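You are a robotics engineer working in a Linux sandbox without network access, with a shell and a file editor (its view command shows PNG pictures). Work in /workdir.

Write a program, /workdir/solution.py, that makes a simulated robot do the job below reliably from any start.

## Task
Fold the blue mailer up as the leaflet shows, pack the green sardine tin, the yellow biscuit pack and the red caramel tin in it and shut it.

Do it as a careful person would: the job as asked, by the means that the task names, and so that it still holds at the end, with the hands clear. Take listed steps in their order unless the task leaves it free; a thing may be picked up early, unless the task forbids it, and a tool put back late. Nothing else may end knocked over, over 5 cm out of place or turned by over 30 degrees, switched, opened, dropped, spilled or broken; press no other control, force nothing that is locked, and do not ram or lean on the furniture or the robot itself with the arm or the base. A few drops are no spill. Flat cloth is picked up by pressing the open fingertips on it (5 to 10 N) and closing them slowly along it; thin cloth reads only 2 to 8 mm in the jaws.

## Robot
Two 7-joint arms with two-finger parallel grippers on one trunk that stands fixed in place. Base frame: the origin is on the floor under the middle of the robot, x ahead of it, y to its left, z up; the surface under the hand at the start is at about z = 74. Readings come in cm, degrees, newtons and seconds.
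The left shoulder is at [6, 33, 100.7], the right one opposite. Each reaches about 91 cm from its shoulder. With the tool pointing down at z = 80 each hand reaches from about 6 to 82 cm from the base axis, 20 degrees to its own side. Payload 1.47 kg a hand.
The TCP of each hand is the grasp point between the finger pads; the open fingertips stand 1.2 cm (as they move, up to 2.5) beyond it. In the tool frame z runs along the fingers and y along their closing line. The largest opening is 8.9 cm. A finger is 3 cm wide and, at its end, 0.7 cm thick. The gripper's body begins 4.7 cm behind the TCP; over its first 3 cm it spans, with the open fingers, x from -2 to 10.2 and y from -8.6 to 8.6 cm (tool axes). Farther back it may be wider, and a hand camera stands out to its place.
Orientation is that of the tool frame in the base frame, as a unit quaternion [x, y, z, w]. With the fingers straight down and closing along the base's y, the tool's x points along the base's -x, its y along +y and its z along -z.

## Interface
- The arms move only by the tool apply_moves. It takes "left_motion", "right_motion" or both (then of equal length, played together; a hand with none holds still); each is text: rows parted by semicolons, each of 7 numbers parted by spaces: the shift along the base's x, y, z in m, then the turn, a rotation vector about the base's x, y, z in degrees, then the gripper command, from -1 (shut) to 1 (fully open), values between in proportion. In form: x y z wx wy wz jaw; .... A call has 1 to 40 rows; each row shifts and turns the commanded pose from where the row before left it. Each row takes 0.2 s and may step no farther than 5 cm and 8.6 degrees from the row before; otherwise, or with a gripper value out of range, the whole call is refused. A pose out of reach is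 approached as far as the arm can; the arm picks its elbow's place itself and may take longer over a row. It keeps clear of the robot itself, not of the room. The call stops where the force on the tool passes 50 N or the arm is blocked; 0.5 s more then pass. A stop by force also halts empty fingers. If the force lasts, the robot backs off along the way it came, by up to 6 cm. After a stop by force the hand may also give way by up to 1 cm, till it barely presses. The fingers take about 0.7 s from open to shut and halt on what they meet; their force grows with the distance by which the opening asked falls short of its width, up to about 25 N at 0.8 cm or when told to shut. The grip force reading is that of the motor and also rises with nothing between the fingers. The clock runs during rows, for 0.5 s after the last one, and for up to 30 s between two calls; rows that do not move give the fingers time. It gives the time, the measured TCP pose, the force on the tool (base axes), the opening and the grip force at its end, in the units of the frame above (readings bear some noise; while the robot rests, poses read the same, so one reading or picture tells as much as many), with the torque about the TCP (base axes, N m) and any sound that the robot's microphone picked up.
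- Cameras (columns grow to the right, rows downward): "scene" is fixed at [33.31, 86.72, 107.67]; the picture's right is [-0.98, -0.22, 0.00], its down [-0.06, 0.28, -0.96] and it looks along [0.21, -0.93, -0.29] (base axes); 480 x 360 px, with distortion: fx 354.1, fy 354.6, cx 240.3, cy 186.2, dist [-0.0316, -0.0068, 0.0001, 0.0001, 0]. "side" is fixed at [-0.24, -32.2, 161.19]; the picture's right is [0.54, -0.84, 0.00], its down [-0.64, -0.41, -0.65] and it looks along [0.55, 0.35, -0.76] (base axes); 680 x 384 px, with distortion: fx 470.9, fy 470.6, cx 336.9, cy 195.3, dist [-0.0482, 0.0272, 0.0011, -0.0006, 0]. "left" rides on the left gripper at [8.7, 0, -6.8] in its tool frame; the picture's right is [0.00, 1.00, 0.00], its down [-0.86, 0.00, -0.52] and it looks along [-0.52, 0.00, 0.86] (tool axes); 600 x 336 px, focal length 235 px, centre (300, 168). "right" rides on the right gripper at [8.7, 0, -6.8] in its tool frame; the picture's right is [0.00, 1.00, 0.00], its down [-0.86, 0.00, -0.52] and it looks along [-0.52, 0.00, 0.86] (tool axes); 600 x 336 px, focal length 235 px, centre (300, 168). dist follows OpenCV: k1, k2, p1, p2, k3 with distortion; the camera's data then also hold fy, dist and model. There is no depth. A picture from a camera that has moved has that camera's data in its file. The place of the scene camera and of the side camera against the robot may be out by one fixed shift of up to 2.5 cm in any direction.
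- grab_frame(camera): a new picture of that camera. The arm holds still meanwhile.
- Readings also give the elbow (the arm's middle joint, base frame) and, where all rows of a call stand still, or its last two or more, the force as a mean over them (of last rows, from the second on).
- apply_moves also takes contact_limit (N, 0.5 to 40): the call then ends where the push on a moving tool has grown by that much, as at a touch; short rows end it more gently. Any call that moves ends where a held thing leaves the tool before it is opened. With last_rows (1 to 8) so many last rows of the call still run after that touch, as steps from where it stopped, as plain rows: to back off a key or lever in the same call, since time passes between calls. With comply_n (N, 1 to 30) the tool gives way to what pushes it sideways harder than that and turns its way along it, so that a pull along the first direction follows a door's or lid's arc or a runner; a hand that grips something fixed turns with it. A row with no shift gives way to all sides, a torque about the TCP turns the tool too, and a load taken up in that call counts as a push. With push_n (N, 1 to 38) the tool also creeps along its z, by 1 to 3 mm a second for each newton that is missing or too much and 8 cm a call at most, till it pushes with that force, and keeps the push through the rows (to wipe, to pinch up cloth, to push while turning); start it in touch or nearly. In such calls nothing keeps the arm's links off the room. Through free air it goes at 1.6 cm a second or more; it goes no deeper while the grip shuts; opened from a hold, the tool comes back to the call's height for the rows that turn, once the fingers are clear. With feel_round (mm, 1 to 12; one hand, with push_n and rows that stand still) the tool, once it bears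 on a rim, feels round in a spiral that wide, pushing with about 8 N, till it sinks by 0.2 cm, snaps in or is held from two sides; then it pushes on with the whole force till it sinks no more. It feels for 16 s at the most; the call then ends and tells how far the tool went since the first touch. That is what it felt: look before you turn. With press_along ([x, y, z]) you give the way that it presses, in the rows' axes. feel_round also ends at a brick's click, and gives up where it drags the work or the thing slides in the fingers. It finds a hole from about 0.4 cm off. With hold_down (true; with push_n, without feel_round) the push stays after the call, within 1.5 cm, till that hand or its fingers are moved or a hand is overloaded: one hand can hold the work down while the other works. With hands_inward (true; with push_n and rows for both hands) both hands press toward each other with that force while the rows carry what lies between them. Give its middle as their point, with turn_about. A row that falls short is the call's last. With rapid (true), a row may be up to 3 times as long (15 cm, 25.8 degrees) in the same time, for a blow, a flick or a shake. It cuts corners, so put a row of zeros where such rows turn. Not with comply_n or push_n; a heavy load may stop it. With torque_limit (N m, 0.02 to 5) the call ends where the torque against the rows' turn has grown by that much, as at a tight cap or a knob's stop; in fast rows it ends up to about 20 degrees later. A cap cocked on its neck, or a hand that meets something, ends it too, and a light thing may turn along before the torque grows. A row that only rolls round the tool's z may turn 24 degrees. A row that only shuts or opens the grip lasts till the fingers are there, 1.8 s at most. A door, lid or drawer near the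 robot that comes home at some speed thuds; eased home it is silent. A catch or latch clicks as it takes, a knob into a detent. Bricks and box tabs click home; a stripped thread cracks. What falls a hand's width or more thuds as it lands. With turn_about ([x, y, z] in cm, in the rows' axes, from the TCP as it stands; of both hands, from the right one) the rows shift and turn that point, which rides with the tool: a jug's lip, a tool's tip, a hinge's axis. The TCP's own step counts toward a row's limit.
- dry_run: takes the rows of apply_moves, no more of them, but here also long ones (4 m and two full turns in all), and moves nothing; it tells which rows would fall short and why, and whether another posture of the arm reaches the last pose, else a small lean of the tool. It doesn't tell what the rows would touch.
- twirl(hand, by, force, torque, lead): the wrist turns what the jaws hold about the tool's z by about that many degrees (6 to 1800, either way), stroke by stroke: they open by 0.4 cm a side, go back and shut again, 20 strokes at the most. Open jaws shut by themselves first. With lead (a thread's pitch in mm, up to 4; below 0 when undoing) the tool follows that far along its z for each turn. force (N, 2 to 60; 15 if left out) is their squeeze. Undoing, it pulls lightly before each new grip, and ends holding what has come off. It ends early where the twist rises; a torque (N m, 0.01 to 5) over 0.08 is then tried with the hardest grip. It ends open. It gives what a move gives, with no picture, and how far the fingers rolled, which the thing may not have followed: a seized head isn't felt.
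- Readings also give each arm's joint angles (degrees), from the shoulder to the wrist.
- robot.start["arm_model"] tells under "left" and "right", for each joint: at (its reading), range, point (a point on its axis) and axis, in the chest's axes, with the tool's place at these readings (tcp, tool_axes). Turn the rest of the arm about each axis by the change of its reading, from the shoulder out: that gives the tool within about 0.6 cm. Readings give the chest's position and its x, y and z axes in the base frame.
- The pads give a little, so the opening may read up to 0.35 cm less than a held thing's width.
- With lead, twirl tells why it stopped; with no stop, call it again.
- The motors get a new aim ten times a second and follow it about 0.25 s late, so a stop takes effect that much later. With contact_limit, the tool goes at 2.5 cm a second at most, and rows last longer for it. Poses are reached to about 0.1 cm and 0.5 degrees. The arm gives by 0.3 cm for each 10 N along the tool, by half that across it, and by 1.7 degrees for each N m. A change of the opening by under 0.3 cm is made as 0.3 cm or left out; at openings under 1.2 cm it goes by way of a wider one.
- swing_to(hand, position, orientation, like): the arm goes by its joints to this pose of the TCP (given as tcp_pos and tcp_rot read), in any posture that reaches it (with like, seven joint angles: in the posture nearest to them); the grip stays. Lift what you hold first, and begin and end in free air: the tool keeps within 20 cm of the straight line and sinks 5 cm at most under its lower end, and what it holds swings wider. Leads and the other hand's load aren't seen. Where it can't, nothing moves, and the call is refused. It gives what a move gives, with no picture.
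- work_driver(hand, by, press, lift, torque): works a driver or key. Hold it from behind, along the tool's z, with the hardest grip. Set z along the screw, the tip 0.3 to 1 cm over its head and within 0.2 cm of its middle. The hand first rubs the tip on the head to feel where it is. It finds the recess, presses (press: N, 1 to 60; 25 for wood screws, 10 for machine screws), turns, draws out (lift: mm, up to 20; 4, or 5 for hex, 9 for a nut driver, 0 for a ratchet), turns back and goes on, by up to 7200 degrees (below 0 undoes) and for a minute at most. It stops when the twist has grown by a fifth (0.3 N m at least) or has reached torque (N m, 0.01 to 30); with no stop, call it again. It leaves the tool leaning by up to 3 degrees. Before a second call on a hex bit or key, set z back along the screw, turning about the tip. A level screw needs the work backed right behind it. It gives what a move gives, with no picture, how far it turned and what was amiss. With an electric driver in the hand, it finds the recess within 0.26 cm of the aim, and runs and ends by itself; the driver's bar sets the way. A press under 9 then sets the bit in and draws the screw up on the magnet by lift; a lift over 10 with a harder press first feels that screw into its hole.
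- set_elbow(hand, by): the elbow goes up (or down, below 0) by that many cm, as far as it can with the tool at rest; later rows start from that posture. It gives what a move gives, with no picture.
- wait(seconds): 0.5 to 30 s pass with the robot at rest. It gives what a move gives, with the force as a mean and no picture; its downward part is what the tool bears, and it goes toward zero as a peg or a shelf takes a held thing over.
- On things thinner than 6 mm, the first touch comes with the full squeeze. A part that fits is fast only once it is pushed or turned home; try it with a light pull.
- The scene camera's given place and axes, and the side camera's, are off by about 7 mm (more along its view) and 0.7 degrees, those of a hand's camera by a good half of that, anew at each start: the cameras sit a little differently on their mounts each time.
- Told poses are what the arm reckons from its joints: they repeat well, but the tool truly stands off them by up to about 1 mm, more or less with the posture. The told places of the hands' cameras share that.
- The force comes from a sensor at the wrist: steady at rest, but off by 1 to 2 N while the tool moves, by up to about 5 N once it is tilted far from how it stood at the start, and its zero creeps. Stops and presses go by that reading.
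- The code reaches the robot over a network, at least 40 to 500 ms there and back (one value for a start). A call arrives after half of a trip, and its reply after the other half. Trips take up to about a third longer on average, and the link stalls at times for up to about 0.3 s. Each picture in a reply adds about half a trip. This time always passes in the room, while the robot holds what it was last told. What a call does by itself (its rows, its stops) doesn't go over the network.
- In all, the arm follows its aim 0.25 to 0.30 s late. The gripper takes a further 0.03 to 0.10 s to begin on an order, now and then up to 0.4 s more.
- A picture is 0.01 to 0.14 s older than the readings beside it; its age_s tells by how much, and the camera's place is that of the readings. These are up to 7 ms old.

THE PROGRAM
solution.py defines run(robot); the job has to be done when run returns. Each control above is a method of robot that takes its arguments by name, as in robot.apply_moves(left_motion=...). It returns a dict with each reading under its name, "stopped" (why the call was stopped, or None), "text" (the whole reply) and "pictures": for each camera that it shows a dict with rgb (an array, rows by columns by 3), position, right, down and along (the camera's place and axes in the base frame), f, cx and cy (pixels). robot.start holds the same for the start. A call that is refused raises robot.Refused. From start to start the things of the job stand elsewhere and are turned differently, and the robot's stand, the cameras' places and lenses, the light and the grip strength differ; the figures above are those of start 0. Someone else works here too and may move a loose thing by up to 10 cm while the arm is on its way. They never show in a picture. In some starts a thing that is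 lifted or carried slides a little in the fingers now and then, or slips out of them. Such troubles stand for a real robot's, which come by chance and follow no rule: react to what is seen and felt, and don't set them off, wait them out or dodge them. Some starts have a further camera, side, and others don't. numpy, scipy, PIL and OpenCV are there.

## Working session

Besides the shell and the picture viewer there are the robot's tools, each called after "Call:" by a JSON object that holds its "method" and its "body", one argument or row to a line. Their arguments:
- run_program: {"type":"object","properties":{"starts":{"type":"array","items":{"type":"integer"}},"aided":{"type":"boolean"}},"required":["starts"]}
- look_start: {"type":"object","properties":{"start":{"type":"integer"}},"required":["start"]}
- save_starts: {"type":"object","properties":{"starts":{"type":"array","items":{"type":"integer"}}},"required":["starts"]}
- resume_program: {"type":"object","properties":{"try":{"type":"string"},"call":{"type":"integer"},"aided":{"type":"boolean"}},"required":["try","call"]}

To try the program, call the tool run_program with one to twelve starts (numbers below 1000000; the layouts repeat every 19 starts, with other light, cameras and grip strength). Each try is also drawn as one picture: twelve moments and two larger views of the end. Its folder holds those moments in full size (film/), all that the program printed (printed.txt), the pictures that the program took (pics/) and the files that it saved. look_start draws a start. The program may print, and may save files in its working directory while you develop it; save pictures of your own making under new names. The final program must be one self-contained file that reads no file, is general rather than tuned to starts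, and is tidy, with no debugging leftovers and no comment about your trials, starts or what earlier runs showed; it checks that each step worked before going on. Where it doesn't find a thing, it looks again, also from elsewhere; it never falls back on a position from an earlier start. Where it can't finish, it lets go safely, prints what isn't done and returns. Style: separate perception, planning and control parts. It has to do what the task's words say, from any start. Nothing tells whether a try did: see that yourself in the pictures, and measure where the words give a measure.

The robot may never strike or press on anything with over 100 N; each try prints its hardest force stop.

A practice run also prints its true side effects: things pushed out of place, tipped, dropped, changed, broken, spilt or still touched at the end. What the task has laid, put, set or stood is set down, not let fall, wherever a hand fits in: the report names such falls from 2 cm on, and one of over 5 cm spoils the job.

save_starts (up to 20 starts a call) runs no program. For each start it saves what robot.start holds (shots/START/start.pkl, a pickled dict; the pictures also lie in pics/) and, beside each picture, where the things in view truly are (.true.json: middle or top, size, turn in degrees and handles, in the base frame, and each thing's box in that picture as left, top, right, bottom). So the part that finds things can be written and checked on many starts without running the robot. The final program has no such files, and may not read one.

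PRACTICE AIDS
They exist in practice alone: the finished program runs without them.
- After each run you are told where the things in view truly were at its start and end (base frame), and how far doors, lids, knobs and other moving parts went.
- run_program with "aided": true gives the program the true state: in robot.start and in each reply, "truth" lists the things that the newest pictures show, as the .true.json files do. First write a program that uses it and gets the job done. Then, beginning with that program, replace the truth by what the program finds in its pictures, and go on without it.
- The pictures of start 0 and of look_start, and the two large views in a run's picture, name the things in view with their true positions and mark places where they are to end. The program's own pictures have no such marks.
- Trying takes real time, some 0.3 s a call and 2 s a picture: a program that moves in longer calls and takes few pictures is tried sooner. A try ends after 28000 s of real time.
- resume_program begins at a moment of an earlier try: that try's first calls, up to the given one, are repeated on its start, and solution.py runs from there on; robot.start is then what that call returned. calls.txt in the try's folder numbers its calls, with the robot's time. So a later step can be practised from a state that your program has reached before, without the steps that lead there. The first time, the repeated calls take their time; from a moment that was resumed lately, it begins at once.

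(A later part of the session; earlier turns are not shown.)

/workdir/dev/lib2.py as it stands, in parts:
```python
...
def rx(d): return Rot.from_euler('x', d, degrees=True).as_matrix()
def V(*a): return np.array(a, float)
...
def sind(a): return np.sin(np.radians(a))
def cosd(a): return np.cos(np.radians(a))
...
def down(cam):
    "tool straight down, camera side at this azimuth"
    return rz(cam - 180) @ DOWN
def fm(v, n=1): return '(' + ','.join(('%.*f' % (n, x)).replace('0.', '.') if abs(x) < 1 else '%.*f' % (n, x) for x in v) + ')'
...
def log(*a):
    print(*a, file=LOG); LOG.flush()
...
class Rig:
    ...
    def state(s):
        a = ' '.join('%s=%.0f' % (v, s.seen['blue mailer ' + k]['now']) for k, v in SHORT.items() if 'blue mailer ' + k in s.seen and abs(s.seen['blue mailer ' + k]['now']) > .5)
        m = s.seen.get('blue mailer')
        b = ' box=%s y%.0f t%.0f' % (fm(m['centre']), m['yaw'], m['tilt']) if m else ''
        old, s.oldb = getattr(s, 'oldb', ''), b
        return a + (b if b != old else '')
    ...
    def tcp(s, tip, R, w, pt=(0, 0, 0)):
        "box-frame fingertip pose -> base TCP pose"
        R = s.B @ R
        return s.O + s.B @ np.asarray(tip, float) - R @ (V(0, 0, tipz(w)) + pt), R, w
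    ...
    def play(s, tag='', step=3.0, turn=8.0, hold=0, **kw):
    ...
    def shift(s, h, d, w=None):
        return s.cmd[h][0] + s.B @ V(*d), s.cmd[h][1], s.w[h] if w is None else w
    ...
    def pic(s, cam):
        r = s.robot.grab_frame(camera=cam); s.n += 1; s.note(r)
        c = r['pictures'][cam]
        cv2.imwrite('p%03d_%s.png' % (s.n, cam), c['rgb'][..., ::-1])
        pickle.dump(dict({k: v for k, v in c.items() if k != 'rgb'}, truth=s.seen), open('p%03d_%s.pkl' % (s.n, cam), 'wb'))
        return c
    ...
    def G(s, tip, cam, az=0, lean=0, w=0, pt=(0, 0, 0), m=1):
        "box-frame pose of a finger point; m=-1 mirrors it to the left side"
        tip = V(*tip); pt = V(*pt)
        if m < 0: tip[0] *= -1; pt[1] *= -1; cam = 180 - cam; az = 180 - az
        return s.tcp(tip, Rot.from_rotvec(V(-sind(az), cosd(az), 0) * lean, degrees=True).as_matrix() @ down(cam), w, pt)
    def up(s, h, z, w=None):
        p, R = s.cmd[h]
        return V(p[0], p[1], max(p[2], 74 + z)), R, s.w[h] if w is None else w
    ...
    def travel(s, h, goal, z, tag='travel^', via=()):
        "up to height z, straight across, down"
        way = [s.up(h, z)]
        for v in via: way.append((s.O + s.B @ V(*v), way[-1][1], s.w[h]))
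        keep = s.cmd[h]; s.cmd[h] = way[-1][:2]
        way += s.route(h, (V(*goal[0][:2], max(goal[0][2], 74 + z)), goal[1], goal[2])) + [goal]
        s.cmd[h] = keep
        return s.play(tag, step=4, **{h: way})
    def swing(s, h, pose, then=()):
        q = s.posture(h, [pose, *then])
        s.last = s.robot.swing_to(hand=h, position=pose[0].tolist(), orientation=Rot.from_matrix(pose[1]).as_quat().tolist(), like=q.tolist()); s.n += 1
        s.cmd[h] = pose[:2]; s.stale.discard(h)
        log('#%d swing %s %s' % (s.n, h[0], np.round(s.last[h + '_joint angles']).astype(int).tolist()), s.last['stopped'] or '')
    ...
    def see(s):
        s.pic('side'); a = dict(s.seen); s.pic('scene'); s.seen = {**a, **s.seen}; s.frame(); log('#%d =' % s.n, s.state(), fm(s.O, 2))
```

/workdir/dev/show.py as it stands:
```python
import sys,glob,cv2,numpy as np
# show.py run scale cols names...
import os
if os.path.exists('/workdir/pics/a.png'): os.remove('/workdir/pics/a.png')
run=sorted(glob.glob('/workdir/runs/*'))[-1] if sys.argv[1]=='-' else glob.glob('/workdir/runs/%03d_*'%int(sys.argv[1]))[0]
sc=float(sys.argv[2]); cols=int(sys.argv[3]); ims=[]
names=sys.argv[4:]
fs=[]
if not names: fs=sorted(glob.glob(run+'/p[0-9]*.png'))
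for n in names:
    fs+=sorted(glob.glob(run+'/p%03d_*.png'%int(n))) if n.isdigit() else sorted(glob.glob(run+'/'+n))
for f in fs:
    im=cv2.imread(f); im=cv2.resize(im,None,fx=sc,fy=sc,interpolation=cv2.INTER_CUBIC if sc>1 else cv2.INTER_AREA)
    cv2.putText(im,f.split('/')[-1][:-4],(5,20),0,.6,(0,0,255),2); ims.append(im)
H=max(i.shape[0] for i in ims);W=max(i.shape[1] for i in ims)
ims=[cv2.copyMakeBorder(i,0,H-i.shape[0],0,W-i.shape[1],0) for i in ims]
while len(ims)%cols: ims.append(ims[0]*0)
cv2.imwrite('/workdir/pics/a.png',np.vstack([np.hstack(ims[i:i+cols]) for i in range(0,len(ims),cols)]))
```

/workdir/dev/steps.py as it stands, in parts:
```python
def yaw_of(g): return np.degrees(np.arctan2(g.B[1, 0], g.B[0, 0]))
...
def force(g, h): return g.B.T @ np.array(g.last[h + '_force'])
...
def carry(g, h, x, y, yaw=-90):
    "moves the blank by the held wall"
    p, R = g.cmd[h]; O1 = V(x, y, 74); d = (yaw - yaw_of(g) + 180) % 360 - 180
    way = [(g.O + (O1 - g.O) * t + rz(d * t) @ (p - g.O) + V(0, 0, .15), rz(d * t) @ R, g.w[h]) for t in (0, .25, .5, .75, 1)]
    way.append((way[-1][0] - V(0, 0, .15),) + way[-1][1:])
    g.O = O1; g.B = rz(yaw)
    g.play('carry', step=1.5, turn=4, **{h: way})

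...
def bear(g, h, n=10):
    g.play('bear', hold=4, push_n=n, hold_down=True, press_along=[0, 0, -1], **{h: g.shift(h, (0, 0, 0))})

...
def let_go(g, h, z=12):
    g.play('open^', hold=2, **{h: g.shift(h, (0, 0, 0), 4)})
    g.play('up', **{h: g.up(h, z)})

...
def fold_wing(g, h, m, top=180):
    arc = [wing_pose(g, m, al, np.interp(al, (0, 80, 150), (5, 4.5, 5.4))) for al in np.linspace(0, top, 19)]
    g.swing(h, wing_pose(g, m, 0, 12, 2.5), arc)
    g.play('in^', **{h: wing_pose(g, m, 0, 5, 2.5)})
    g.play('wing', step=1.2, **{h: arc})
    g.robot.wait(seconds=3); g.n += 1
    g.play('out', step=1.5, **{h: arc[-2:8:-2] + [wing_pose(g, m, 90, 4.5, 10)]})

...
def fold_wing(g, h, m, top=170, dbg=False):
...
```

View /workdir/pics/a.png

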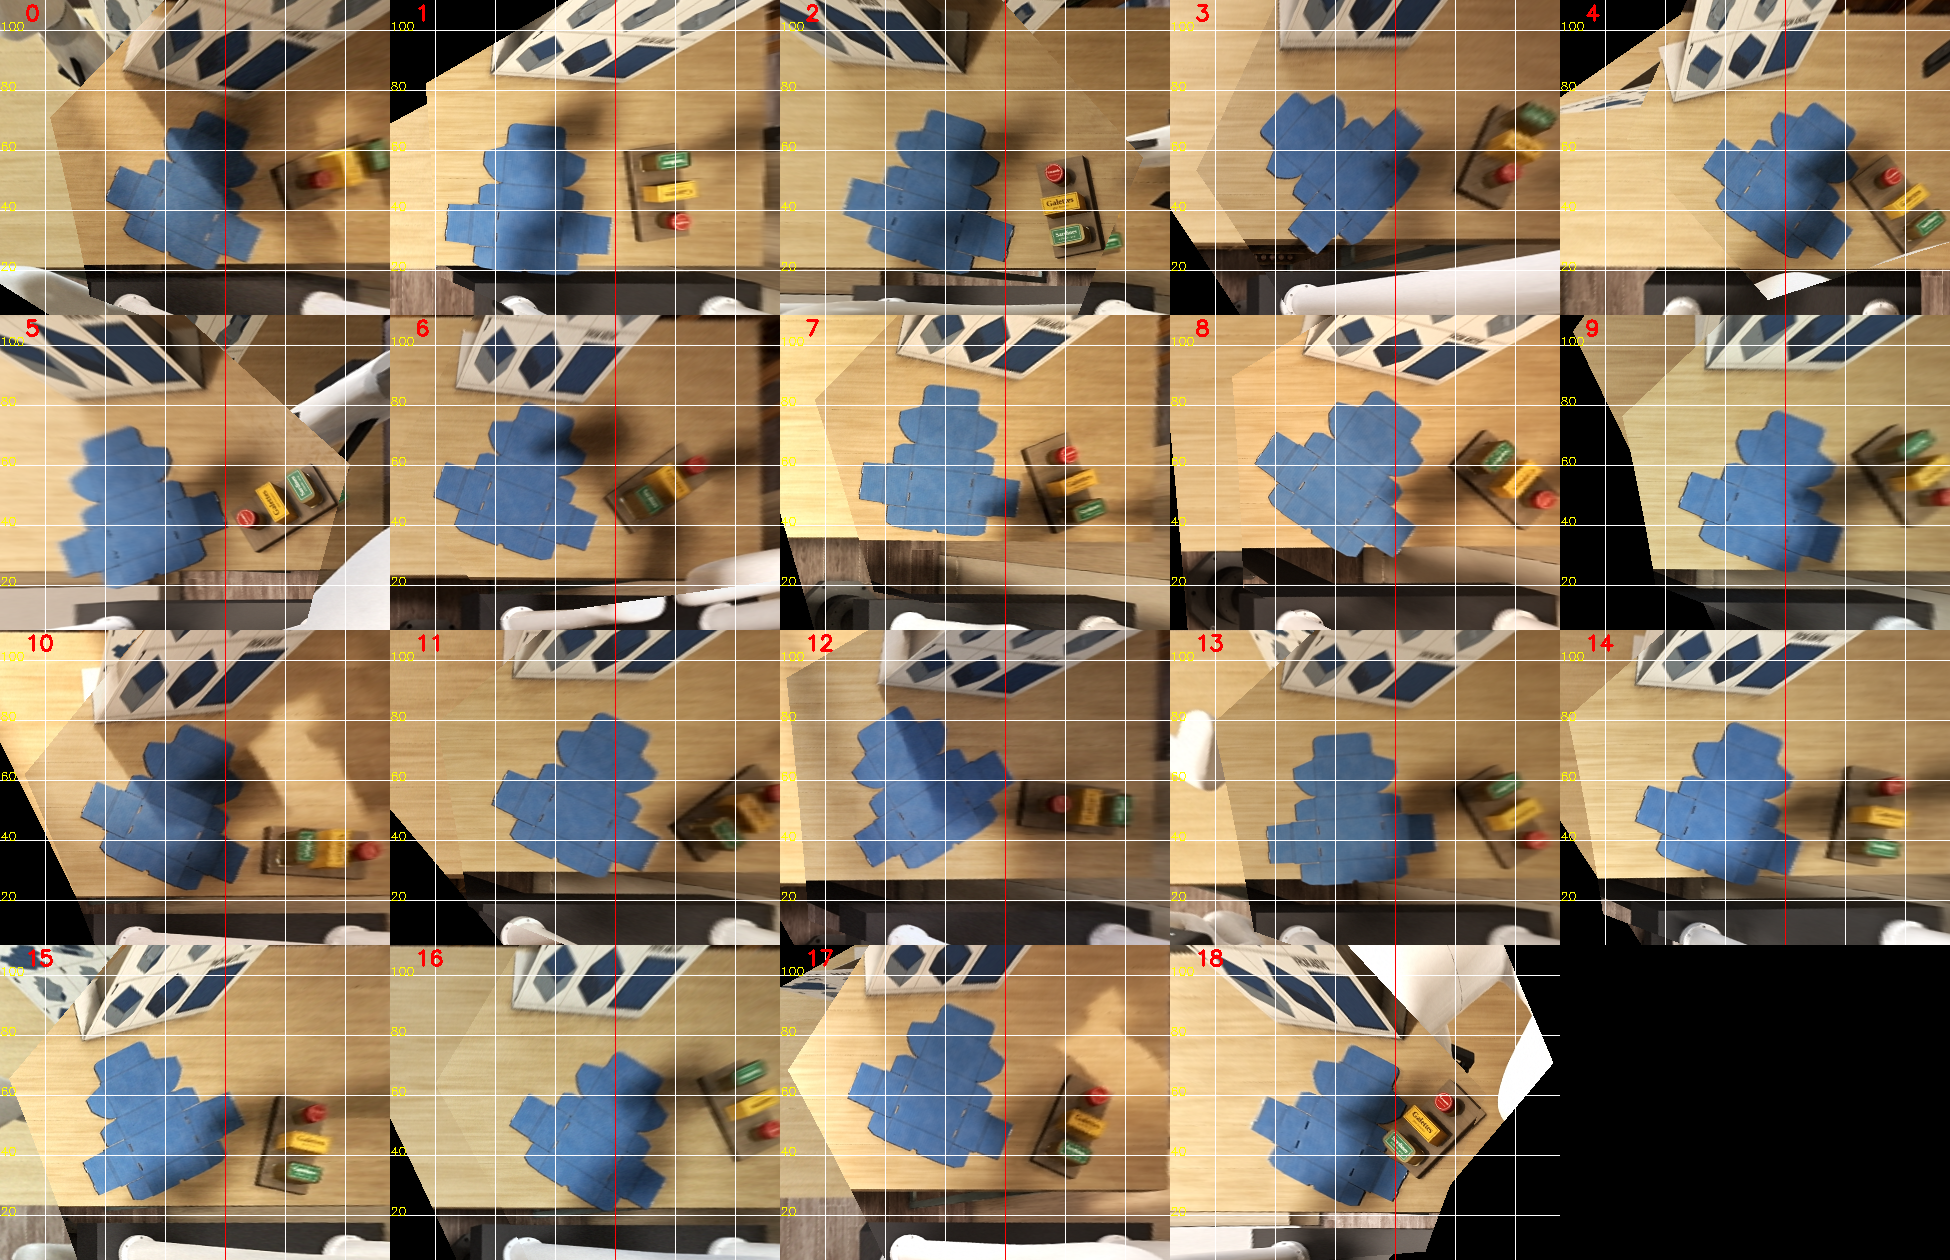

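```bash
cd /workdir; cat >> dev/steps.py <<'E'

GOODS = {'car': ('red caramel tin', 5.5), 'bis': ('yellow biscuit pack', 5.0), 'sar': ('green sardine tin', 5.6)}
def item(g, k):
    t = g.T[GOODS[k][0]]
    return g.B.T @ (V(*t['centre']) - g.O), (t['yaw'] - yaw_of(g)) % 180
def goods(g): log('   ', *['%s %s %.0f' % (k, fm(item(g, k)[0]), item(g, k)[1]) for k in GOODS if GOODS[k][0] in g.seen])
def rim_pose(g, m, z): return g.G((10.3, 0, z), 0, 0, 18, 8.0, (-1.6, 0, 0), m=m)
def press_rim(g, h, m, n=15):
    g.travel(h, rim_pose(g, m, 9.2), 12, via=[(m * 20, -2, 16)])
    g.play('touch', contact_limit=3, step=.3, **{h: g.shift(h, (0, 0, -2))})
    bear(g, h, n)
def pick(g, k, h='right'):
    c, yaw = item(g, k); w = GOODS[k][1]
    cam = min((yaw + 180, yaw + 360, yaw), key=lambda a: abs(a - 285))
    at = lambda z, w: g.G((c[0], c[1], z), cam, w=w)
    g.travel(h, at(11, w + 2), 11, via=[(20, -4, 13)]); g.pic(h)
    g.play('down^', **{h: at(c[2] - .3, w + 2)})
    g.play('grip', hold=4, **{h: at(c[2] - .3, w - .5)})
    f0 = force(g, h)
    g.play('lift', hold=3, **{h: at(c[2] + 1, w - .5)})
    log('   w', g.last[h + '_grip_width'], 'F', g.last[h + '_finger_force']); g.pic(h)
def place(g, k, X, Y, h='right'):
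    w = GOODS[k][1]
    at = lambda x, y, z, d=-.5: g.G((x, y, z), 270, w=w + d)
    g.travel(h, at(X, -2.5, 10.5), 10, via=[(20, -4, 11.5)])
    g.play('over^', **{h: at(X, Y, 10.5)}); g.pic(h)
    g.play('lower', step=2, contact_limit=4, **{h: at(X, Y, 2)})
    g.play('touch', step=.3, contact_limit=2.5, **{h: at(X, Y, .5)})
    g.play('open^', hold=3, **{h: g.shift(h, (0, 0, .1), w + .7)})
    g.play('up', **{h: g.shift(h, (0, 0, 3))}); goods(g)
def slide(g, k, to, off, h='right'):
    c, _ = item(g, k); a = c * V(1, 1, 0) + V(*off, 0); d = V(*to, 0) - c * V(1, 1, 0)
    g.play('above^', hold=2, **{h: [g.shift(h, (0, 0, 0), 0), g.G(a + V(0, 0, 3.5), 270)]})
    g.play('touch', step=.3, contact_limit=3, **{h: g.shift(h, (0, 0, -2))})
    g.play('slide', step=.5, push_n=5, press_along=[0, 0, -1], **{h: [g.shift(h, (0, 0, 0))] * 2 + [g.shift(h, d)]})
    g.play('up', **{h: g.shift(h, (0, 0, 2))}); goods(g)
E
./X <<'E'
def main(robot):
    g = Rig(robot, 269); g.see()
    g.w['right'] = 0; g.w['left'] = 0
    g.play('clear^', left=g.G((-22, -2, 20), 270))
    carry(g, 'right', 44, 18, -100)
    g.see()
    press_rim(g, 'left', -1)
    let_go(g, 'right'); g.see(); goods(g)
    pick(g, 'car'); place(g, 'car', 2.3, -1.5); slide(g, 'car', (6.5, -2.6), (-1.2, 0))
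    pick(g, 'bis'); place(g, 'bis', -2, .3); slide(g, 'bis', (-6.8, .5), (1.6, 0))
    pick(g, 'sar'); place(g, 'sar', 0, .5)
    slide(g, 'bis', (-5.7, .5), (1.6, 0)); slide(g, 'car', (5.7, -2.6), (-1.2, 0))
    g.play('up', right=g.G((0, 0, 11), 270, w=8.87)); g.pic('right'); goods(g); g.see()
E
```

```text
(no output)
```

Call:
{"method": "resume_program", "body": {
  "try": "052_start7",
  "call": 269,
  "aided": true
}}

```text
start 7: the program ran to its end; ended at 671 s after 72 calls; force stops 0; side effects: none; picture: runs/053_start7/film.png
truly, at the start (base frame, cm): blue mailer middle [53.8, 21.2, 74.1], turned -96.0 degrees; green sardine tin middle [47.0, -22.1, 76.0], turned -68.0 degrees; blue mailer inside top [54.2, 21.2, 74.3], turned -96.0 degrees; yellow biscuit pack middle [55.8, -18.5, 76.0], turned -68.0 degrees; red caramel tin middle [64.4, -15.0, 76.0], turned -68.0 degrees; blue mailer front wall middle [43.5, 22.4, 74.1], turned to 0.0 degrees (shut 90.0, open 0.0); blue mailer right front ear middle [42.2, 8.9, 74.1], turned to -0.0 degrees (shut 90.0, open 0.0); goods board middle [56.2, -18.3, 74.5], turned -68.0 degrees; blue mailer right outer wall middle [52.3, 6.7, 74.1], turned to 0.0 degrees (shut 90.0, open 0.0); blue mailer right wall top middle [51.8, 2.7, 74.1], turned to 0.0 degrees (shut 90.0, open 0.0); blue mailer right inner wall middle [51.4, -1.3, 74.1], turned to 0.0 degrees (shut 90.0, open 0.0); blue mailer left front ear middle [45.1, 35.8, 74.1], turned to -0.0 degrees (shut 90.0, open 0.0); blue mailer back wall middle [64.2, 20.1, 74.1], turned to -0.0 degrees (shut 90.0, open 0.0); blue mailer right back ear middle [62.6, 6.7, 74.1], turned to 0.0 degrees (shut 90.0, open 0.0); blue mailer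 left outer wall middle [55.4, 35.8, 74.1], turned to 0.0 degrees (shut 90.0, open 0.0); blue mailer left wall top middle [55.8, 39.8, 74.1], turned to 0.0 degrees (shut 90.0, open 0.0)
truly, at the end (base frame, cm): blue mailer middle [44.2, 17.7, 74.1], turned -100.0 degrees; green sardine tin middle [44.6, 17.5, 75.3], turned -16.0 degrees; blue mailer inside top [44.6, 17.6, 74.3], turned -100.0 degrees; yellow biscuit pack middle [45.7, 23.3, 75.3], turned -16.0 degrees; red caramel tin middle [40.6, 12.9, 75.3], turned -10.0 degrees; blue mailer left wall top middle [46.1, 28.0, 81.7], turned to 78.7 degrees (shut 90.0, open 0.0); blue mailer left outer wall middle [46.1, 28.4, 77.9], turned to 89.7 degrees (shut 90.0, open 0.0); blue mailer left inner wall middle [46.0, 27.7, 78.1], turned to 100.7 degrees (shut 90.0, open 0.0); blue mailer left front ear middle [42.5, 28.7, 77.8], turned to 89.6 degrees (shut 90.0, open 0.0); blue mailer lid middle [50.9, 16.5, 88.1], turned to -1.4 degrees (shut 90.0, open 0.0); blue mailer left lid wing middle [49.9, 26.6, 88.3], turned to 87.6 degrees (shut 90.0, open 0.0); blue mailer front wall middle [37.6, 18.9, 77.9], turned to 89.5 degrees (shut 90.0, open 0.0); blue mailer back wall middle [50.7, 16.5, 77.9], turned to 89.8 degrees (shut 90.0, open 0.0); blue mailer right wall top middle [42.3, 7.4, 81.7], turned to 78.0 degrees (shut 90.0, open 0.0); blue mailer right inner wall middle [42.4, 7.7, 78.1], turned to 101.3 degrees (shut 90.0, open 0.0); blue mailer tuck flap middle [51.2, 16.4, 98.0], turned to -0.3 degrees (shut 90.0, open 0.0)
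truly, parts that move: blue mailer front wall turns from 90 (shut) to 0 (open) degrees: 0 at the start, 0 to 89.5 on the way, 89.5 at the end; blue mailer right front ear turns from 90 (shut) to 0 (open) degrees: -0 at the start, -0 to 89.9 on the way, 89.6 at the end; blue mailer right outer wall turns from 90 (shut) to 0 (open) degrees: 0 at the start, 0 to 90.3 on the way, 89.7 at the end; blue mailer right wall top turns from 90 (shut) to 0 (open) degrees: 0 at the start, 0 to 79.2 on the way, 78 at the end; blue mailer right inner wall turns from 90 (shut) to 0 (open) degrees: 0 at the start, 0 to 101.3 on the way, 101.3 at the end; blue mailer left front ear turns from 90 (shut) to 0 (open) degrees: -0 at the start, -0 to 89.6 on the way, 89.6 at the end; blue mailer back wall turns from 90 (shut) to 0 (open) degrees: -0 at the start, -0 to 90.9 on the way, 89.8 at the end; blue mailer right back ear turns from 90 (shut) to 0 (open) degrees: 0 at the start, 0 to 89.9 on the way, 89.6 at the end
```

```bash
cd /workdir; ./L 260 | sed -E 's/(F|B|[lr][fb]e|[lr][oti])=[0-9]+ //g'; python3 dev/show.py - .7 4
```

```text
#271 = L=-2 lw=89 box=(45.4,27.7,74.2) y-105 t0 (45.43,27.72,74.00)
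#273 carry t=539 r:(10.3,.0,4.0) e(-.26,-.08,.03) f(-2.3,.5,11.3) | L=-1 box=(44.1,18.4,74.3) y-100 t1 
#275 = L=-1 box=(44.1,18.3,74.3) y-100 t1 (44.06,18.30,74.00)
#277 touch t=547 l:(-11.9,.0,7.4) e(-.15,.05,.93) f(.2,-1.4,4.7) r:f(1,1,2) | lw=89 box=(44.1,18.0,74.2) y-100 t0 
#278 bear t=549 l:(-11.9,.2,7.3) e(.08,.12,-.43) f(2.2,-3.0,15.1) | lw=89 box=(44.0,18.1,74.2) y-100 t0 
#280 up t=552 r:(10.8,.1,9.6) e(-.00,.02,-.02) f(.4,.8,.5) l:f(2,-3,15) | L=-2 lw=89 box=(44.1,18.1,74.2) y-100 t0 
#282 = lw=89 (44.10,18.10,74.00)
 car (29.0,25.8,2.0) 32 bis (34.0,18.0,2.0) 32 sar (39.1,9.9,2.0) 32
#286 grip t=562 r:(29.0,25.8,1.7) e(-.02,.01,-.07) f(.3,.2,-.3) l:f(2,-2,15) | lw=89 
#287 lift t=564 r:(29.0,25.8,3.1) e(-.03,-.04,-.01) f(.3,.4,-.3) l:f(2,-2,15) | lw=89 
 w 5.48 F 18.6
#292 lower t=575 r:(2.3,-1.6,2.1) e(-.01,-.07,-.00) f(.2,.3,-.4) l:f(-0,-2,14) | lw=89 box=(44.1,18.1,74.1) y-100 t0 
#293 touch t=577 r:(2.3,-1.6,.6) e(.00,-.08,.06) f(.0,.5,.2) l:f(-0,-2,14) | lw=89 
#295 up t=581 r:(2.2,-1.5,3.9) e(-.05,.07,-.02) f(.2,.2,.1) l:f(-0,-2,14) | lw=89 
 car (2.2,-1.4,1.3) 90 bis (34.0,18.0,2.0) 32 sar (39.1,9.9,2.0) 32
#297 touch t=585 r:(.9,-1.5,2.1) e(-.10,-.07,.64) f(.1,.5,.8) l:f(-0,-2,14) | lw=89 
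#298 slide t=588 r:(4.9,-2.5,2.2) e(-.23,.15,.02) f(-1.8,1.2,5.5) l:f(-0,-2,14) | lw=89 
#299 up t=590 r:(5.3,-2.6,3.7) e(.21,-.04,-.28) f(.1,.5,.2) l:f(-0,-3,16) | lw=89 
 car (6.4,-2.5,1.3) 90 bis (34.0,18.0,2.0) 32 sar (39.1,9.9,2.0) 32
#303 grip t=599 r:(33.9,18.1,1.8) e(-.04,.12,.05) f(.0,.4,-.4) l:f(-0,-2,14) | lw=89 
#304 lift t=601 r:(34.0,18.0,3.2) e(-.01,.07,.17) f(.2,.4,-.4) l:f(-0,-2,14) | lw=89 
 w 4.89 F 9.7
#309 lower t=612 r:(-2.0,.4,2.2) e(.02,.11,.10) f(.6,.6,-.1) l:f(-0,-2,15) | L=-2 lw=89 
#310 touch t=614 r:(-2.1,.4,1.4) e(-.06,.08,.85) f(.1,.5,.2) l:f(-1,-2,14) | L=-2 lw=89 
#312 up t=617 r:(-2.0,.4,4.7) e(.04,.05,.02) f(.1,.2,-.3) l:f(-0,-2,15) | L=-1 lw=88 
 car (6.4,-2.5,1.3) 90 bis (-2.1,.3,1.3) 90 sar (39.1,9.9,2.0) 32
#314 touch t=622 r:(-.4,.4,2.1) e(.06,.05,.63) f(.2,.3,.5) l:f(-0,-2,14) | L=-2 lw=88 
#315 slide t=625 r:(-4.9,.6,2.1) e(.22,.04,-.06) f(8.3,-1.5,7.4) l:f(-2,-1,13) | L=-2 lw=86 box=(44.2,18.1,74.1) y-100 t0 
#316 up t=626 r:(-4.9,.5,3.5) e(.49,-.14,-.38) f(3.8,.2,-2.3) l:f(-3,-2,15) | L=-2 lw=86 
 car (6.3,-2.5,1.3) 90 bis (-5.3,.6,1.3) 85 sar (39.1,9.9,2.0) 32
 route margin right -310.2 [ 480. -359. 255. 135. 361. -315. -98.]
#317 travel^ t=629 r:(18.5,-3.8,10.4) e(-20.59,-13.71,.19) f(.2,.6,.1) | lw=88 rw=14 box=(44.2,17.6,74.1) y-100 t0 ['stopped in row 9 (left hand): the held thing left the tool; the commanded pose is no
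#320 grip t=634 r:(39.1,9.9,1.7) e(.05,.02,-.04) f(.5,.4,-1.1) | L=-1 lw=88 
#321 lift t=636 r:(39.0,9.9,3.1) e(-.04,-.03,.06) f(.5,.2,-1.1) | L=-1 lw=88 
 w 5.59 F 16.3
#326 lower t=648 r:(-.1,.5,2.5) e(-.05,-.04,.45) f(.1,.4,-1.2) | L=-2 lw=88 ['the right forearm leant on something, up to 11 N', "stopped in row 5 (right hand): TOUCH"]
#327 touch t=649 r:(-.1,.5,2.5) e(-.10,-.01,1.90) f(.4,.5,.5) | L=-2 lw=88 
#329 up t=652 r:(.0,.6,5.7) e(.12,.06,-.07) f(.8,.6,-.1) | L=-1 lw=88 
 car (6.8,-2.6,1.3) 90 bis (-4.8,.7,1.3) 85 sar (.5,.6,2.3) 85
#331 touch t=657 r:(-3.1,.7,2.1) e(.06,.00,.61) f(.5,.5,1.5) | L=-3 lw=88 
#332 slide t=659 r:(-4.0,.5,2.1) e(.02,.03,-.03) f(3.3,-.1,5.8) | L=-2 lw=88 box=(44.2,17.7,74.1) y-100 t0 
#333 up t=660 r:(-4.1,.5,3.8) e(.15,-.06,-.13) f(.5,.1,-.1) | L=-1 lw=88 
 car (6.7,-2.6,1.3) 90 bis (-5.4,.7,1.3) 84 sar (.6,.6,1.3) 85
#335 touch t=664 r:(5.5,-2.6,2.2) e(.04,-.00,.66) f(.0,.3,.8) | lw=88 
#336 slide t=666 r:(4.6,-2.6,2.1) e(.02,.02,-.02) f(2.9,-.1,5.2) | lw=88 
#337 up t=667 r:(4.6,-2.6,3.9) e(.22,.00,-.12) f(.2,.2,-.1) | lw=88 
 car (5.7,-2.5,1.3) 90 bis (-5.4,.7,1.3) 84 sar (.5,.6,1.3) 84
#338 up t=669 r:(-.0,.0,10.9) e(-.02,-.00,-.05) f(-.1,.3,.4) | L=-1 lw=88 
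 car (5.7,-2.5,1.3) 90 bis (-5.4,.7,1.3) 84 sar (.5,.6,1.3) 84
#341 = L=-1 lw=88 (44.17,17.71,74.00)
```

View /workdir/pics/a.png

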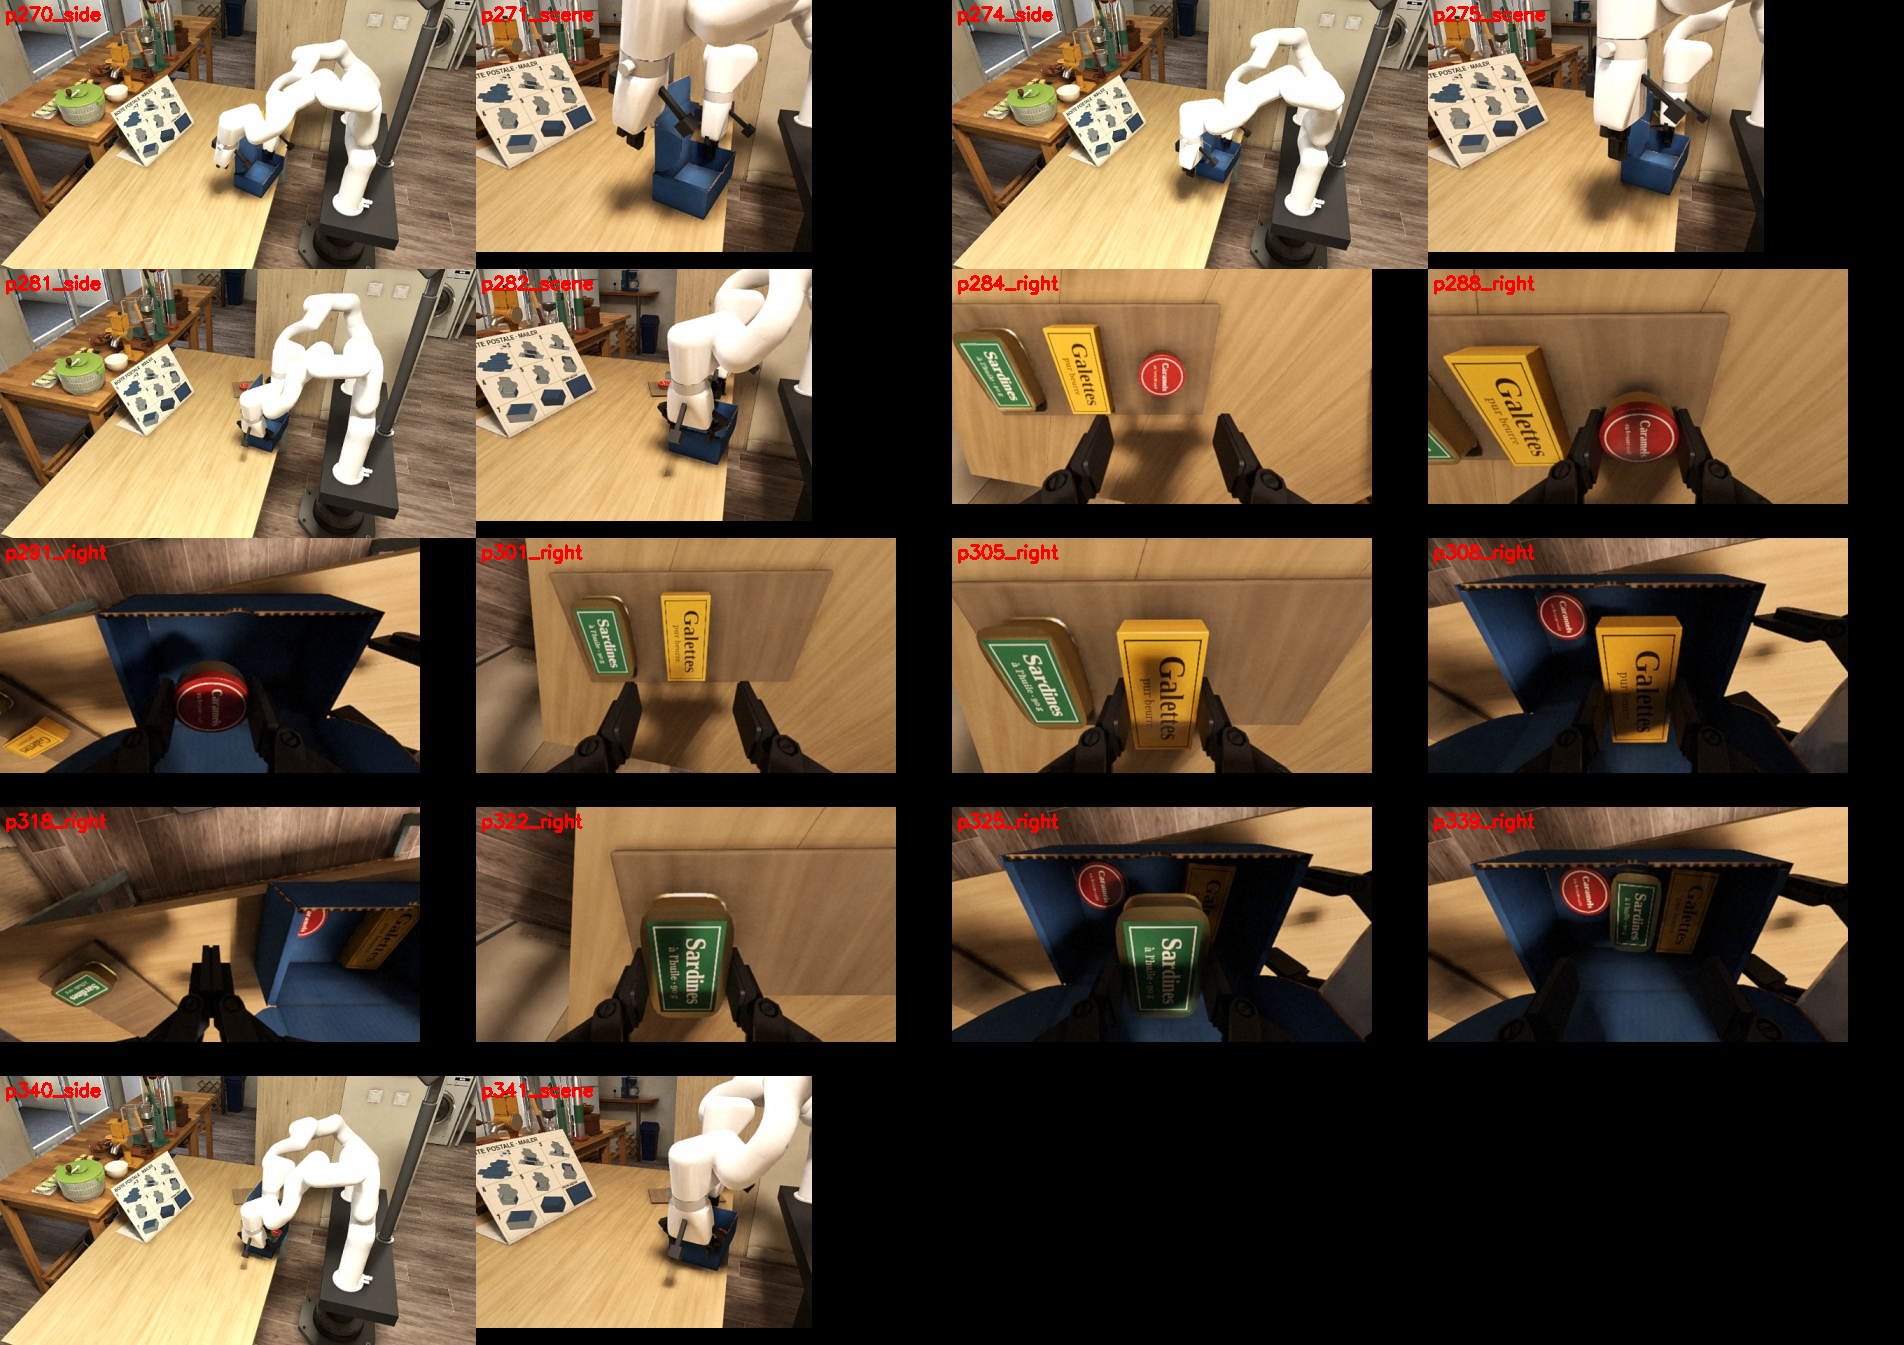

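```bash
cd /workdir; ls runs/053*/film runs/053*/pics | head -40; tail -22 runs/053*/calls.txt | cut -c1-200; cat runs/053*/printed.txt | head; python3 - <<'E'
import pickle,numpy as np
st=pickle.load(open('shots/7/start.pkl','rb'))
m=st['arm_model']['right']
for k,v in m.items(): print(k,np.round(v,2).tolist())
E
```

```text
runs/053_start7/film:
00_510s.png
01_534s.png
02_534s.png
03_540s.png
04_553s.png
05_583s.png
06_583s.png
07_614s.png
08_648s.png
09_671s.png
10_671s.png
11_671s.png

runs/053_start7/pics:
327_left.json
327_left.png
328_side.json
328_side.png
329_scene.json
329_scene.png
332_side.json
332_side.png
333_scene.json
333_scene.png
339_side.json
339_side.png
340_scene.json
340_scene.png
342_right.json
342_right.png
346_right.json
346_right.png
349_right.json
349_right.png
360_right.json
360_right.png
364_right.json
364_right.png
367_right.json
320 634.5 s apply_moves
321 636.2 s apply_moves
322 636.6 s grab_frame
323 641.3 s apply_moves
324 642.6 s apply_moves
325 643.0 s grab_frame
326 647.9 s apply_moves
327 649.4 s apply_moves
328 651.1 s apply_moves
329 652.3 s apply_moves
330 654.6 s apply_moves
331 656.9 s apply_moves
332 658.6 s apply_moves
333 659.8 s apply_moves
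334 662.1 s apply_moves
335 664.4 s apply_moves
336 666.1 s apply_moves
337 667.3 s apply_moves
338 669.4 s apply_moves
339 669.8 s grab_frame
340 670.4 s grab_frame
341 671.0 s grab_frame
at [80.93, -28.98, -49.51, 125.16, -22.43, 75.83, -138.81]
range [[-175.0, 175.0], [-116.0, 118.0], [-175.0, 175.0], [-3.0, 181.0], [-175.0, 175.0], [-95.0, 178.0], [-175.0, 175.0]]
point [[6.0, -33.0, 0.0], [6.0, -33.0, 0.0], [3.76, -47.02, 25.63], [8.18, -44.7, 27.28], [36.49, -23.98, 25.79], [36.49, -23.98, 25.79], [42.21, -19.01, 16.07]]
axis [[0.0, 0.0, 1.0], [-0.99, 0.16, 0.0], [-0.08, -0.48, 0.87], [-0.54, 0.76, 0.37], [0.73, 0.64, -0.25], [-0.66, 0.75, -0.0], [-0.0, -0.0, -1.0]]Traceback (most recent call last):
  File "<stdin>", line 4, in <module>
    return _wrapfunc(a, 'round', decimals=decimals, out=out)
    return _wrapit(obj, method, *args, **kwds)
    result = getattr(arr, method)(*args, **kwds)
numpy._core._exceptions._UFuncOutputCastingError: Cannot cast ufunc 'multiply' output from dtype('float64') to dtype('bool') with casting rule 'same_kind'
```

View /workdir/runs/053_start7/film.png

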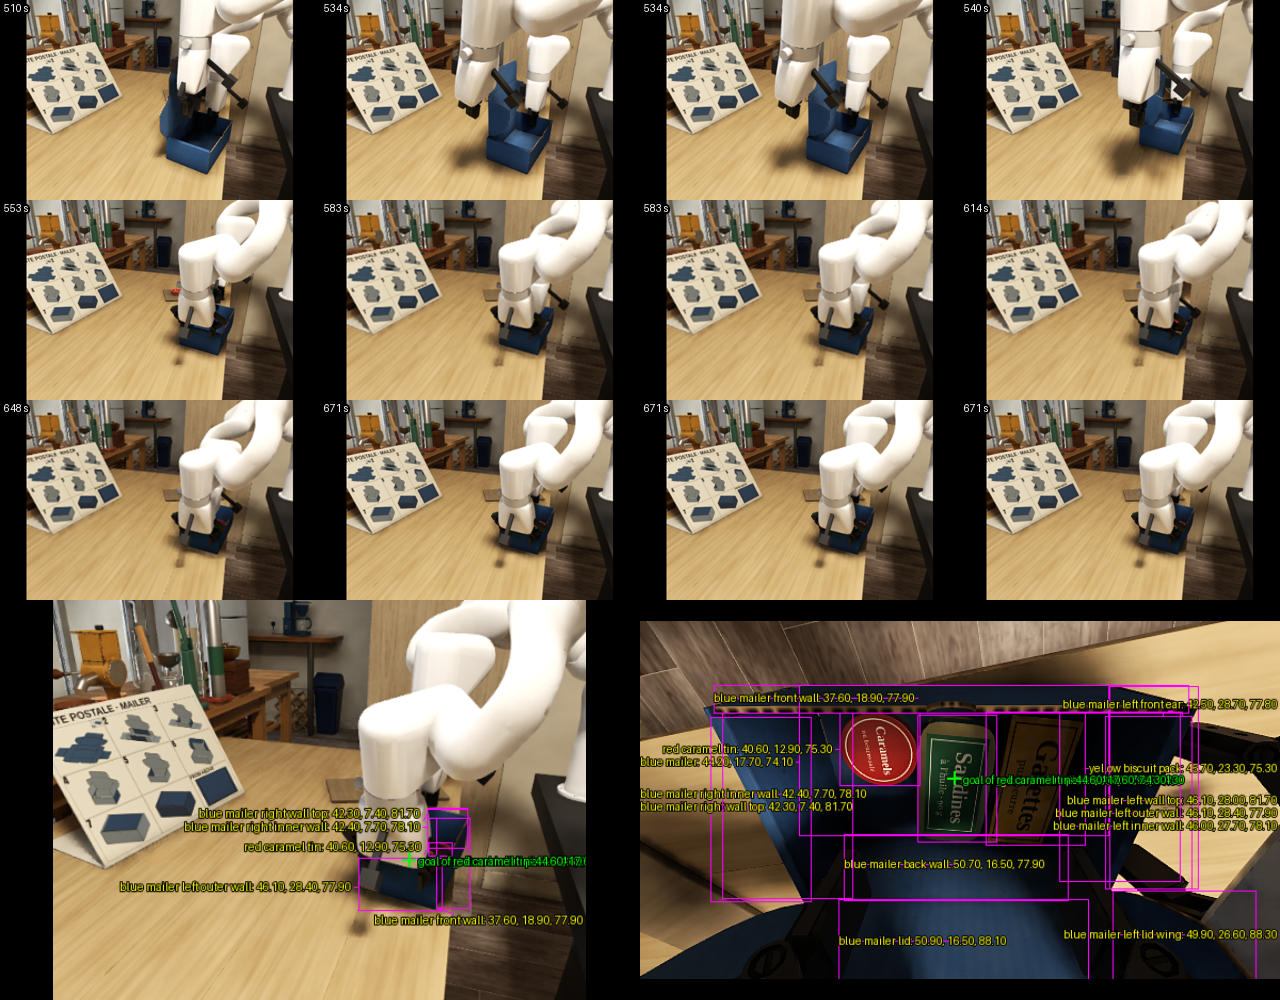

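```bash
cd /workdir; cat >> dev/steps.py <<'E'

def rim_pose(g, m, z): return g.G((10.0, 0, z), 0, 0, 18, 8.0, (-1.6, 0, 0), m=m)
def along(a): return V(0, -sind(a), cosd(a))
def outward(a): return V(0, cosd(a), sind(a))
HINGE = V(0, 6.65, 7.65)
def tuck_pose(g, m, th, roll, w, X=6.0):
    z = V(-m, 0, 0); x = -along(roll)
    return g.tcp(HINGE + V(m * X, .15, 12.95) + 4.0 * along(th), np.c_[x, np.cross(z, x), z], w)
def fold_tuck(g, h, m, top=116):
    arc = [tuck_pose(g, m, th, th + 17, 1.3) for th in np.linspace(13, top, 14)]
    g.play('clear^', **{h: [g.up(h, 14), g.G((24, -6, 20), 270, w=4.5, m=m)]})
    g.swing(h, tuck_pose(g, m, 0, 30, 4.5, 20), arc)
    g.play('in', **{h: [tuck_pose(g, m, 0, 30, 4.5), tuck_pose(g, m, 0, 30, 4.5), arc[0], arc[0]]})
    g.play('tuck', **{h: arc[:7]})
    g.play('tuck', **{h: arc[7:]})
    g.pic('scene')
    g.play('out', **{h: arc[-2:6:-1] + [tuck_pose(g, m, 58, 62, 4)] * 2 + [tuck_pose(g, m, 58, 62, 4, 20)]})
def straddle(g, lam, T, lean, slack=0, rho=3.8, X=1.5):
    "front fingertip on the tuck, rear fingertip on the lid"
    front = HINGE + V(X, 0, 0) + 12.95 * along(lam) + rho * along(lam + T) + .15 * outward(lam + T)
    R = rx(lean) @ down(0); back = rx(lean) @ V(0, 1, 0)
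    gap = (.15 - (front - HINGE) @ outward(lam)) / (back @ outward(lam))
    corner = (HINGE + 12.95 * along(lam) - front) @ back + .3
    w = min(8.87, max(gap, corner) + slack)
    return g.tcp(front, R, w, (0, -np.sign(R[:, 1] @ back) * w / 2, 0))
def lid_press(g, lam, s, lean=0, w=8.87, X=1.5):
    R = rx(lean) @ down(0)
    return g.tcp(HINGE + V(X, 0, 0) + s * along(lam) + .15 * outward(lam), R, w, (0, np.sign(R[1, 1]) * w / 2, 0))
def shut(g, h='right'):
    path = [(0, 25, 0, 4), (0, 55, 0, 2.8), (2, 70, 0, 2), (5, 85, 0, 1.6), (10, 98, 0, 1), (20, 108, 0, .3), (30, 113, 0, 0), (40, 116, 3, 0), (50, 116, 8, 0), (56, 116, 11, 0), (62, 115, 14, 0), (68, 108, 17, 0)]
    way = [straddle(g, *p) for p in path]
    g.play('up^', **{h: g.G((20, -3, 27), 270)})
    g.swing(h, g.G((16, 2, 29), 0, w=7), way)
    g.play('over', **{h: [g.G((1.5, 4, 28), 0, w=7), way[0]]})
    for i in range(1, len(way), 2): g.play('shut', step=1, **{h: way[i:i + 2]}); g.pic('scene'); log('     ', g.state(), round(way[i][2], 1))
    g.play('free', step=1, **{h: [lid_press(g, 69, 7.2, 8, 7.5), lid_press(g, 70, 7.2)]})
    for lam in (76, 82, 87, 90, 92): g.play('home', step=.5, **{h: lid_press(g, lam, 7.2)})
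    g.see()
    g.play('off', step=1, **{h: g.shift(h, (0, 0, 5))})
    g.see()
E
./X <<'E'
def main(robot):
    g = Rig(robot, 341); g.see()
    log(g.last['right_joint angles'], g.last['left_joint angles'])
    g.play('off^', left=[g.shift('left', (-2, 0, 0)), g.shift('left', (-2, 0, 6))])
    g.see()
    press_rim(g, 'left', -1)
    g.see()
    fold_tuck(g, 'right', 1); g.see()
    g.swing('right', g.G((24, 0, 24), 270)); 
    fold_wing(g, 'right', 1, 178); g.see()
    shut(g)
E
```

```text
(no output)
```

Call:
{"method": "resume_program", "body": {
  "try": "053_start7",
  "call": 341,
  "aided": true
}}

```text
start 7: the program ran to its end; ended at 736 s after 29 calls; force stops 0; side effects: gift mailer left dust is still touched; gift mailer left roll is still touched; picture: runs/054_start7/film.png
truly, at the start (base frame, cm): blue mailer middle [53.8, 21.2, 74.1], turned -96.0 degrees; green sardine tin middle [47.0, -22.1, 76.0], turned -68.0 degrees; blue mailer inside top [54.2, 21.2, 74.3], turned -96.0 degrees; yellow biscuit pack middle [55.8, -18.5, 76.0], turned -68.0 degrees; red caramel tin middle [64.4, -15.0, 76.0], turned -68.0 degrees; blue mailer front wall middle [43.5, 22.4, 74.1], turned to 0.0 degrees (shut 90.0, open 0.0); blue mailer right front ear middle [42.2, 8.9, 74.1], turned to -0.0 degrees (shut 90.0, open 0.0); goods board middle [56.2, -18.3, 74.5], turned -68.0 degrees; blue mailer right outer wall middle [52.3, 6.7, 74.1], turned to 0.0 degrees (shut 90.0, open 0.0); blue mailer right wall top middle [51.8, 2.7, 74.1], turned to 0.0 degrees (shut 90.0, open 0.0); blue mailer right inner wall middle [51.4, -1.3, 74.1], turned to 0.0 degrees (shut 90.0, open 0.0); blue mailer left front ear middle [45.1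, 35.8, 74.1], turned to -0.0 degrees (shut 90.0, open 0.0); blue mailer back wall middle [64.2, 20.1, 74.1], turned to -0.0 degrees (shut 90.0, open 0.0); blue mailer right back ear middle [62.6, 6.7, 74.1], turned to 0.0 degrees (shut 90.0, open 0.0); blue mailer left outer wall middle [55.4, 35.8, 74.1], turned to 0.0 degrees (shut 90.0, open 0.0); blue mailer left wall top middle [55.8, 39.8, 74.1], turned to 0.0 degrees (shut 90.0, open 0.0)
truly, at the end (base frame, cm): blue mailer middle [46.1, 17.3, 74.1], turned -93.0 degrees; green sardine tin middle [50.0, -26.9, 76.0], turned -74.0 degrees; blue mailer inside top [46.5, 17.3, 74.3], turned -93.0 degrees; red caramel tin middle [43.2, 12.2, 75.3], turned -1.0 degrees; blue mailer left wall top middle [46.6, 27.8, 81.7], turned to 78.2 degrees (shut 90.0, open 0.0); blue mailer left outer wall middle [46.6, 28.1, 77.9], turned to 90.1 degrees (shut 90.0, open 0.0); blue mailer left inner wall middle [46.6, 27.4, 78.1], turned to 101.1 degrees (shut 90.0, open 0.0); blue mailer tuck flap middle [50.5, 17.1, 96.5], turned to 59.2 degrees (shut 90.0, open 0.0); blue mailer left lid wing middle [50.7, 26.7, 88.3], turned to 92.5 degrees (shut 90.0, open 0.0); blue mailer lid middle [53.1, 17.0, 88.1], turned to -1.3 degrees (shut 90.0, open 0.0); blue mailer back wall middle [52.8, 17.0, 77.9], turned to 89.0 degrees (shut 90.0, open 0.0); blue mailer front wall middle [39.4, 17.6, 77.9], turned to 89.6 degrees (shut 90.0, open 0.0); blue mailer right lid wing middle [49.9, 7.3, 88.3], turned to 86.9 degrees (shut 90.0, open 0.0); blue mailer right wall top middle [45.7, 6.8, 81.7], turned to 77.8 degrees (shut 90.0, open 0.0); blue mailer right inner wall middle [45.7, 7.2, 78.1], turned to 101.6 degrees (shut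 90.0, open 0.0); blue mailer right back ear middle [49.3, 6.6, 77.8], turned to 89.6 degrees (shut 90.0, open 0.0)
truly, parts that move: blue mailer front wall turns from 90 (shut) to 0 (open) degrees: 0 at the start, 0 to 89.6 on the way, 89.6 at the end; blue mailer right front ear turns from 90 (shut) to 0 (open) degrees: -0 at the start, -0 to 89.6 on the way, 89.6 at the end; blue mailer right outer wall turns from 90 (shut) to 0 (open) degrees: 0 at the start, 0 to 89.8 on the way, 89.7 at the end; blue mailer right wall top turns from 90 (shut) to 0 (open) degrees: 0 at the start, 0 to 79.2 on the way, 77.8 at the end; blue mailer right inner wall turns from 90 (shut) to 0 (open) degrees: 0 at the start, 0 to 101.6 on the way, 101.6 at the end; blue mailer left front ear turns from 90 (shut) to 0 (open) degrees: -0 at the start, -0 to -0 on the way, -0 at the end; blue mailer back wall turns from 90 (shut) to 0 (open) degrees: -0 at the start, -0 to 90.9 on the way, 89 at the end; blue mailer right back ear turns from 90 (shut) to 0 (open) degrees: 0 at the start, 0 to 89.6 on the way, 89.6 at the end
```

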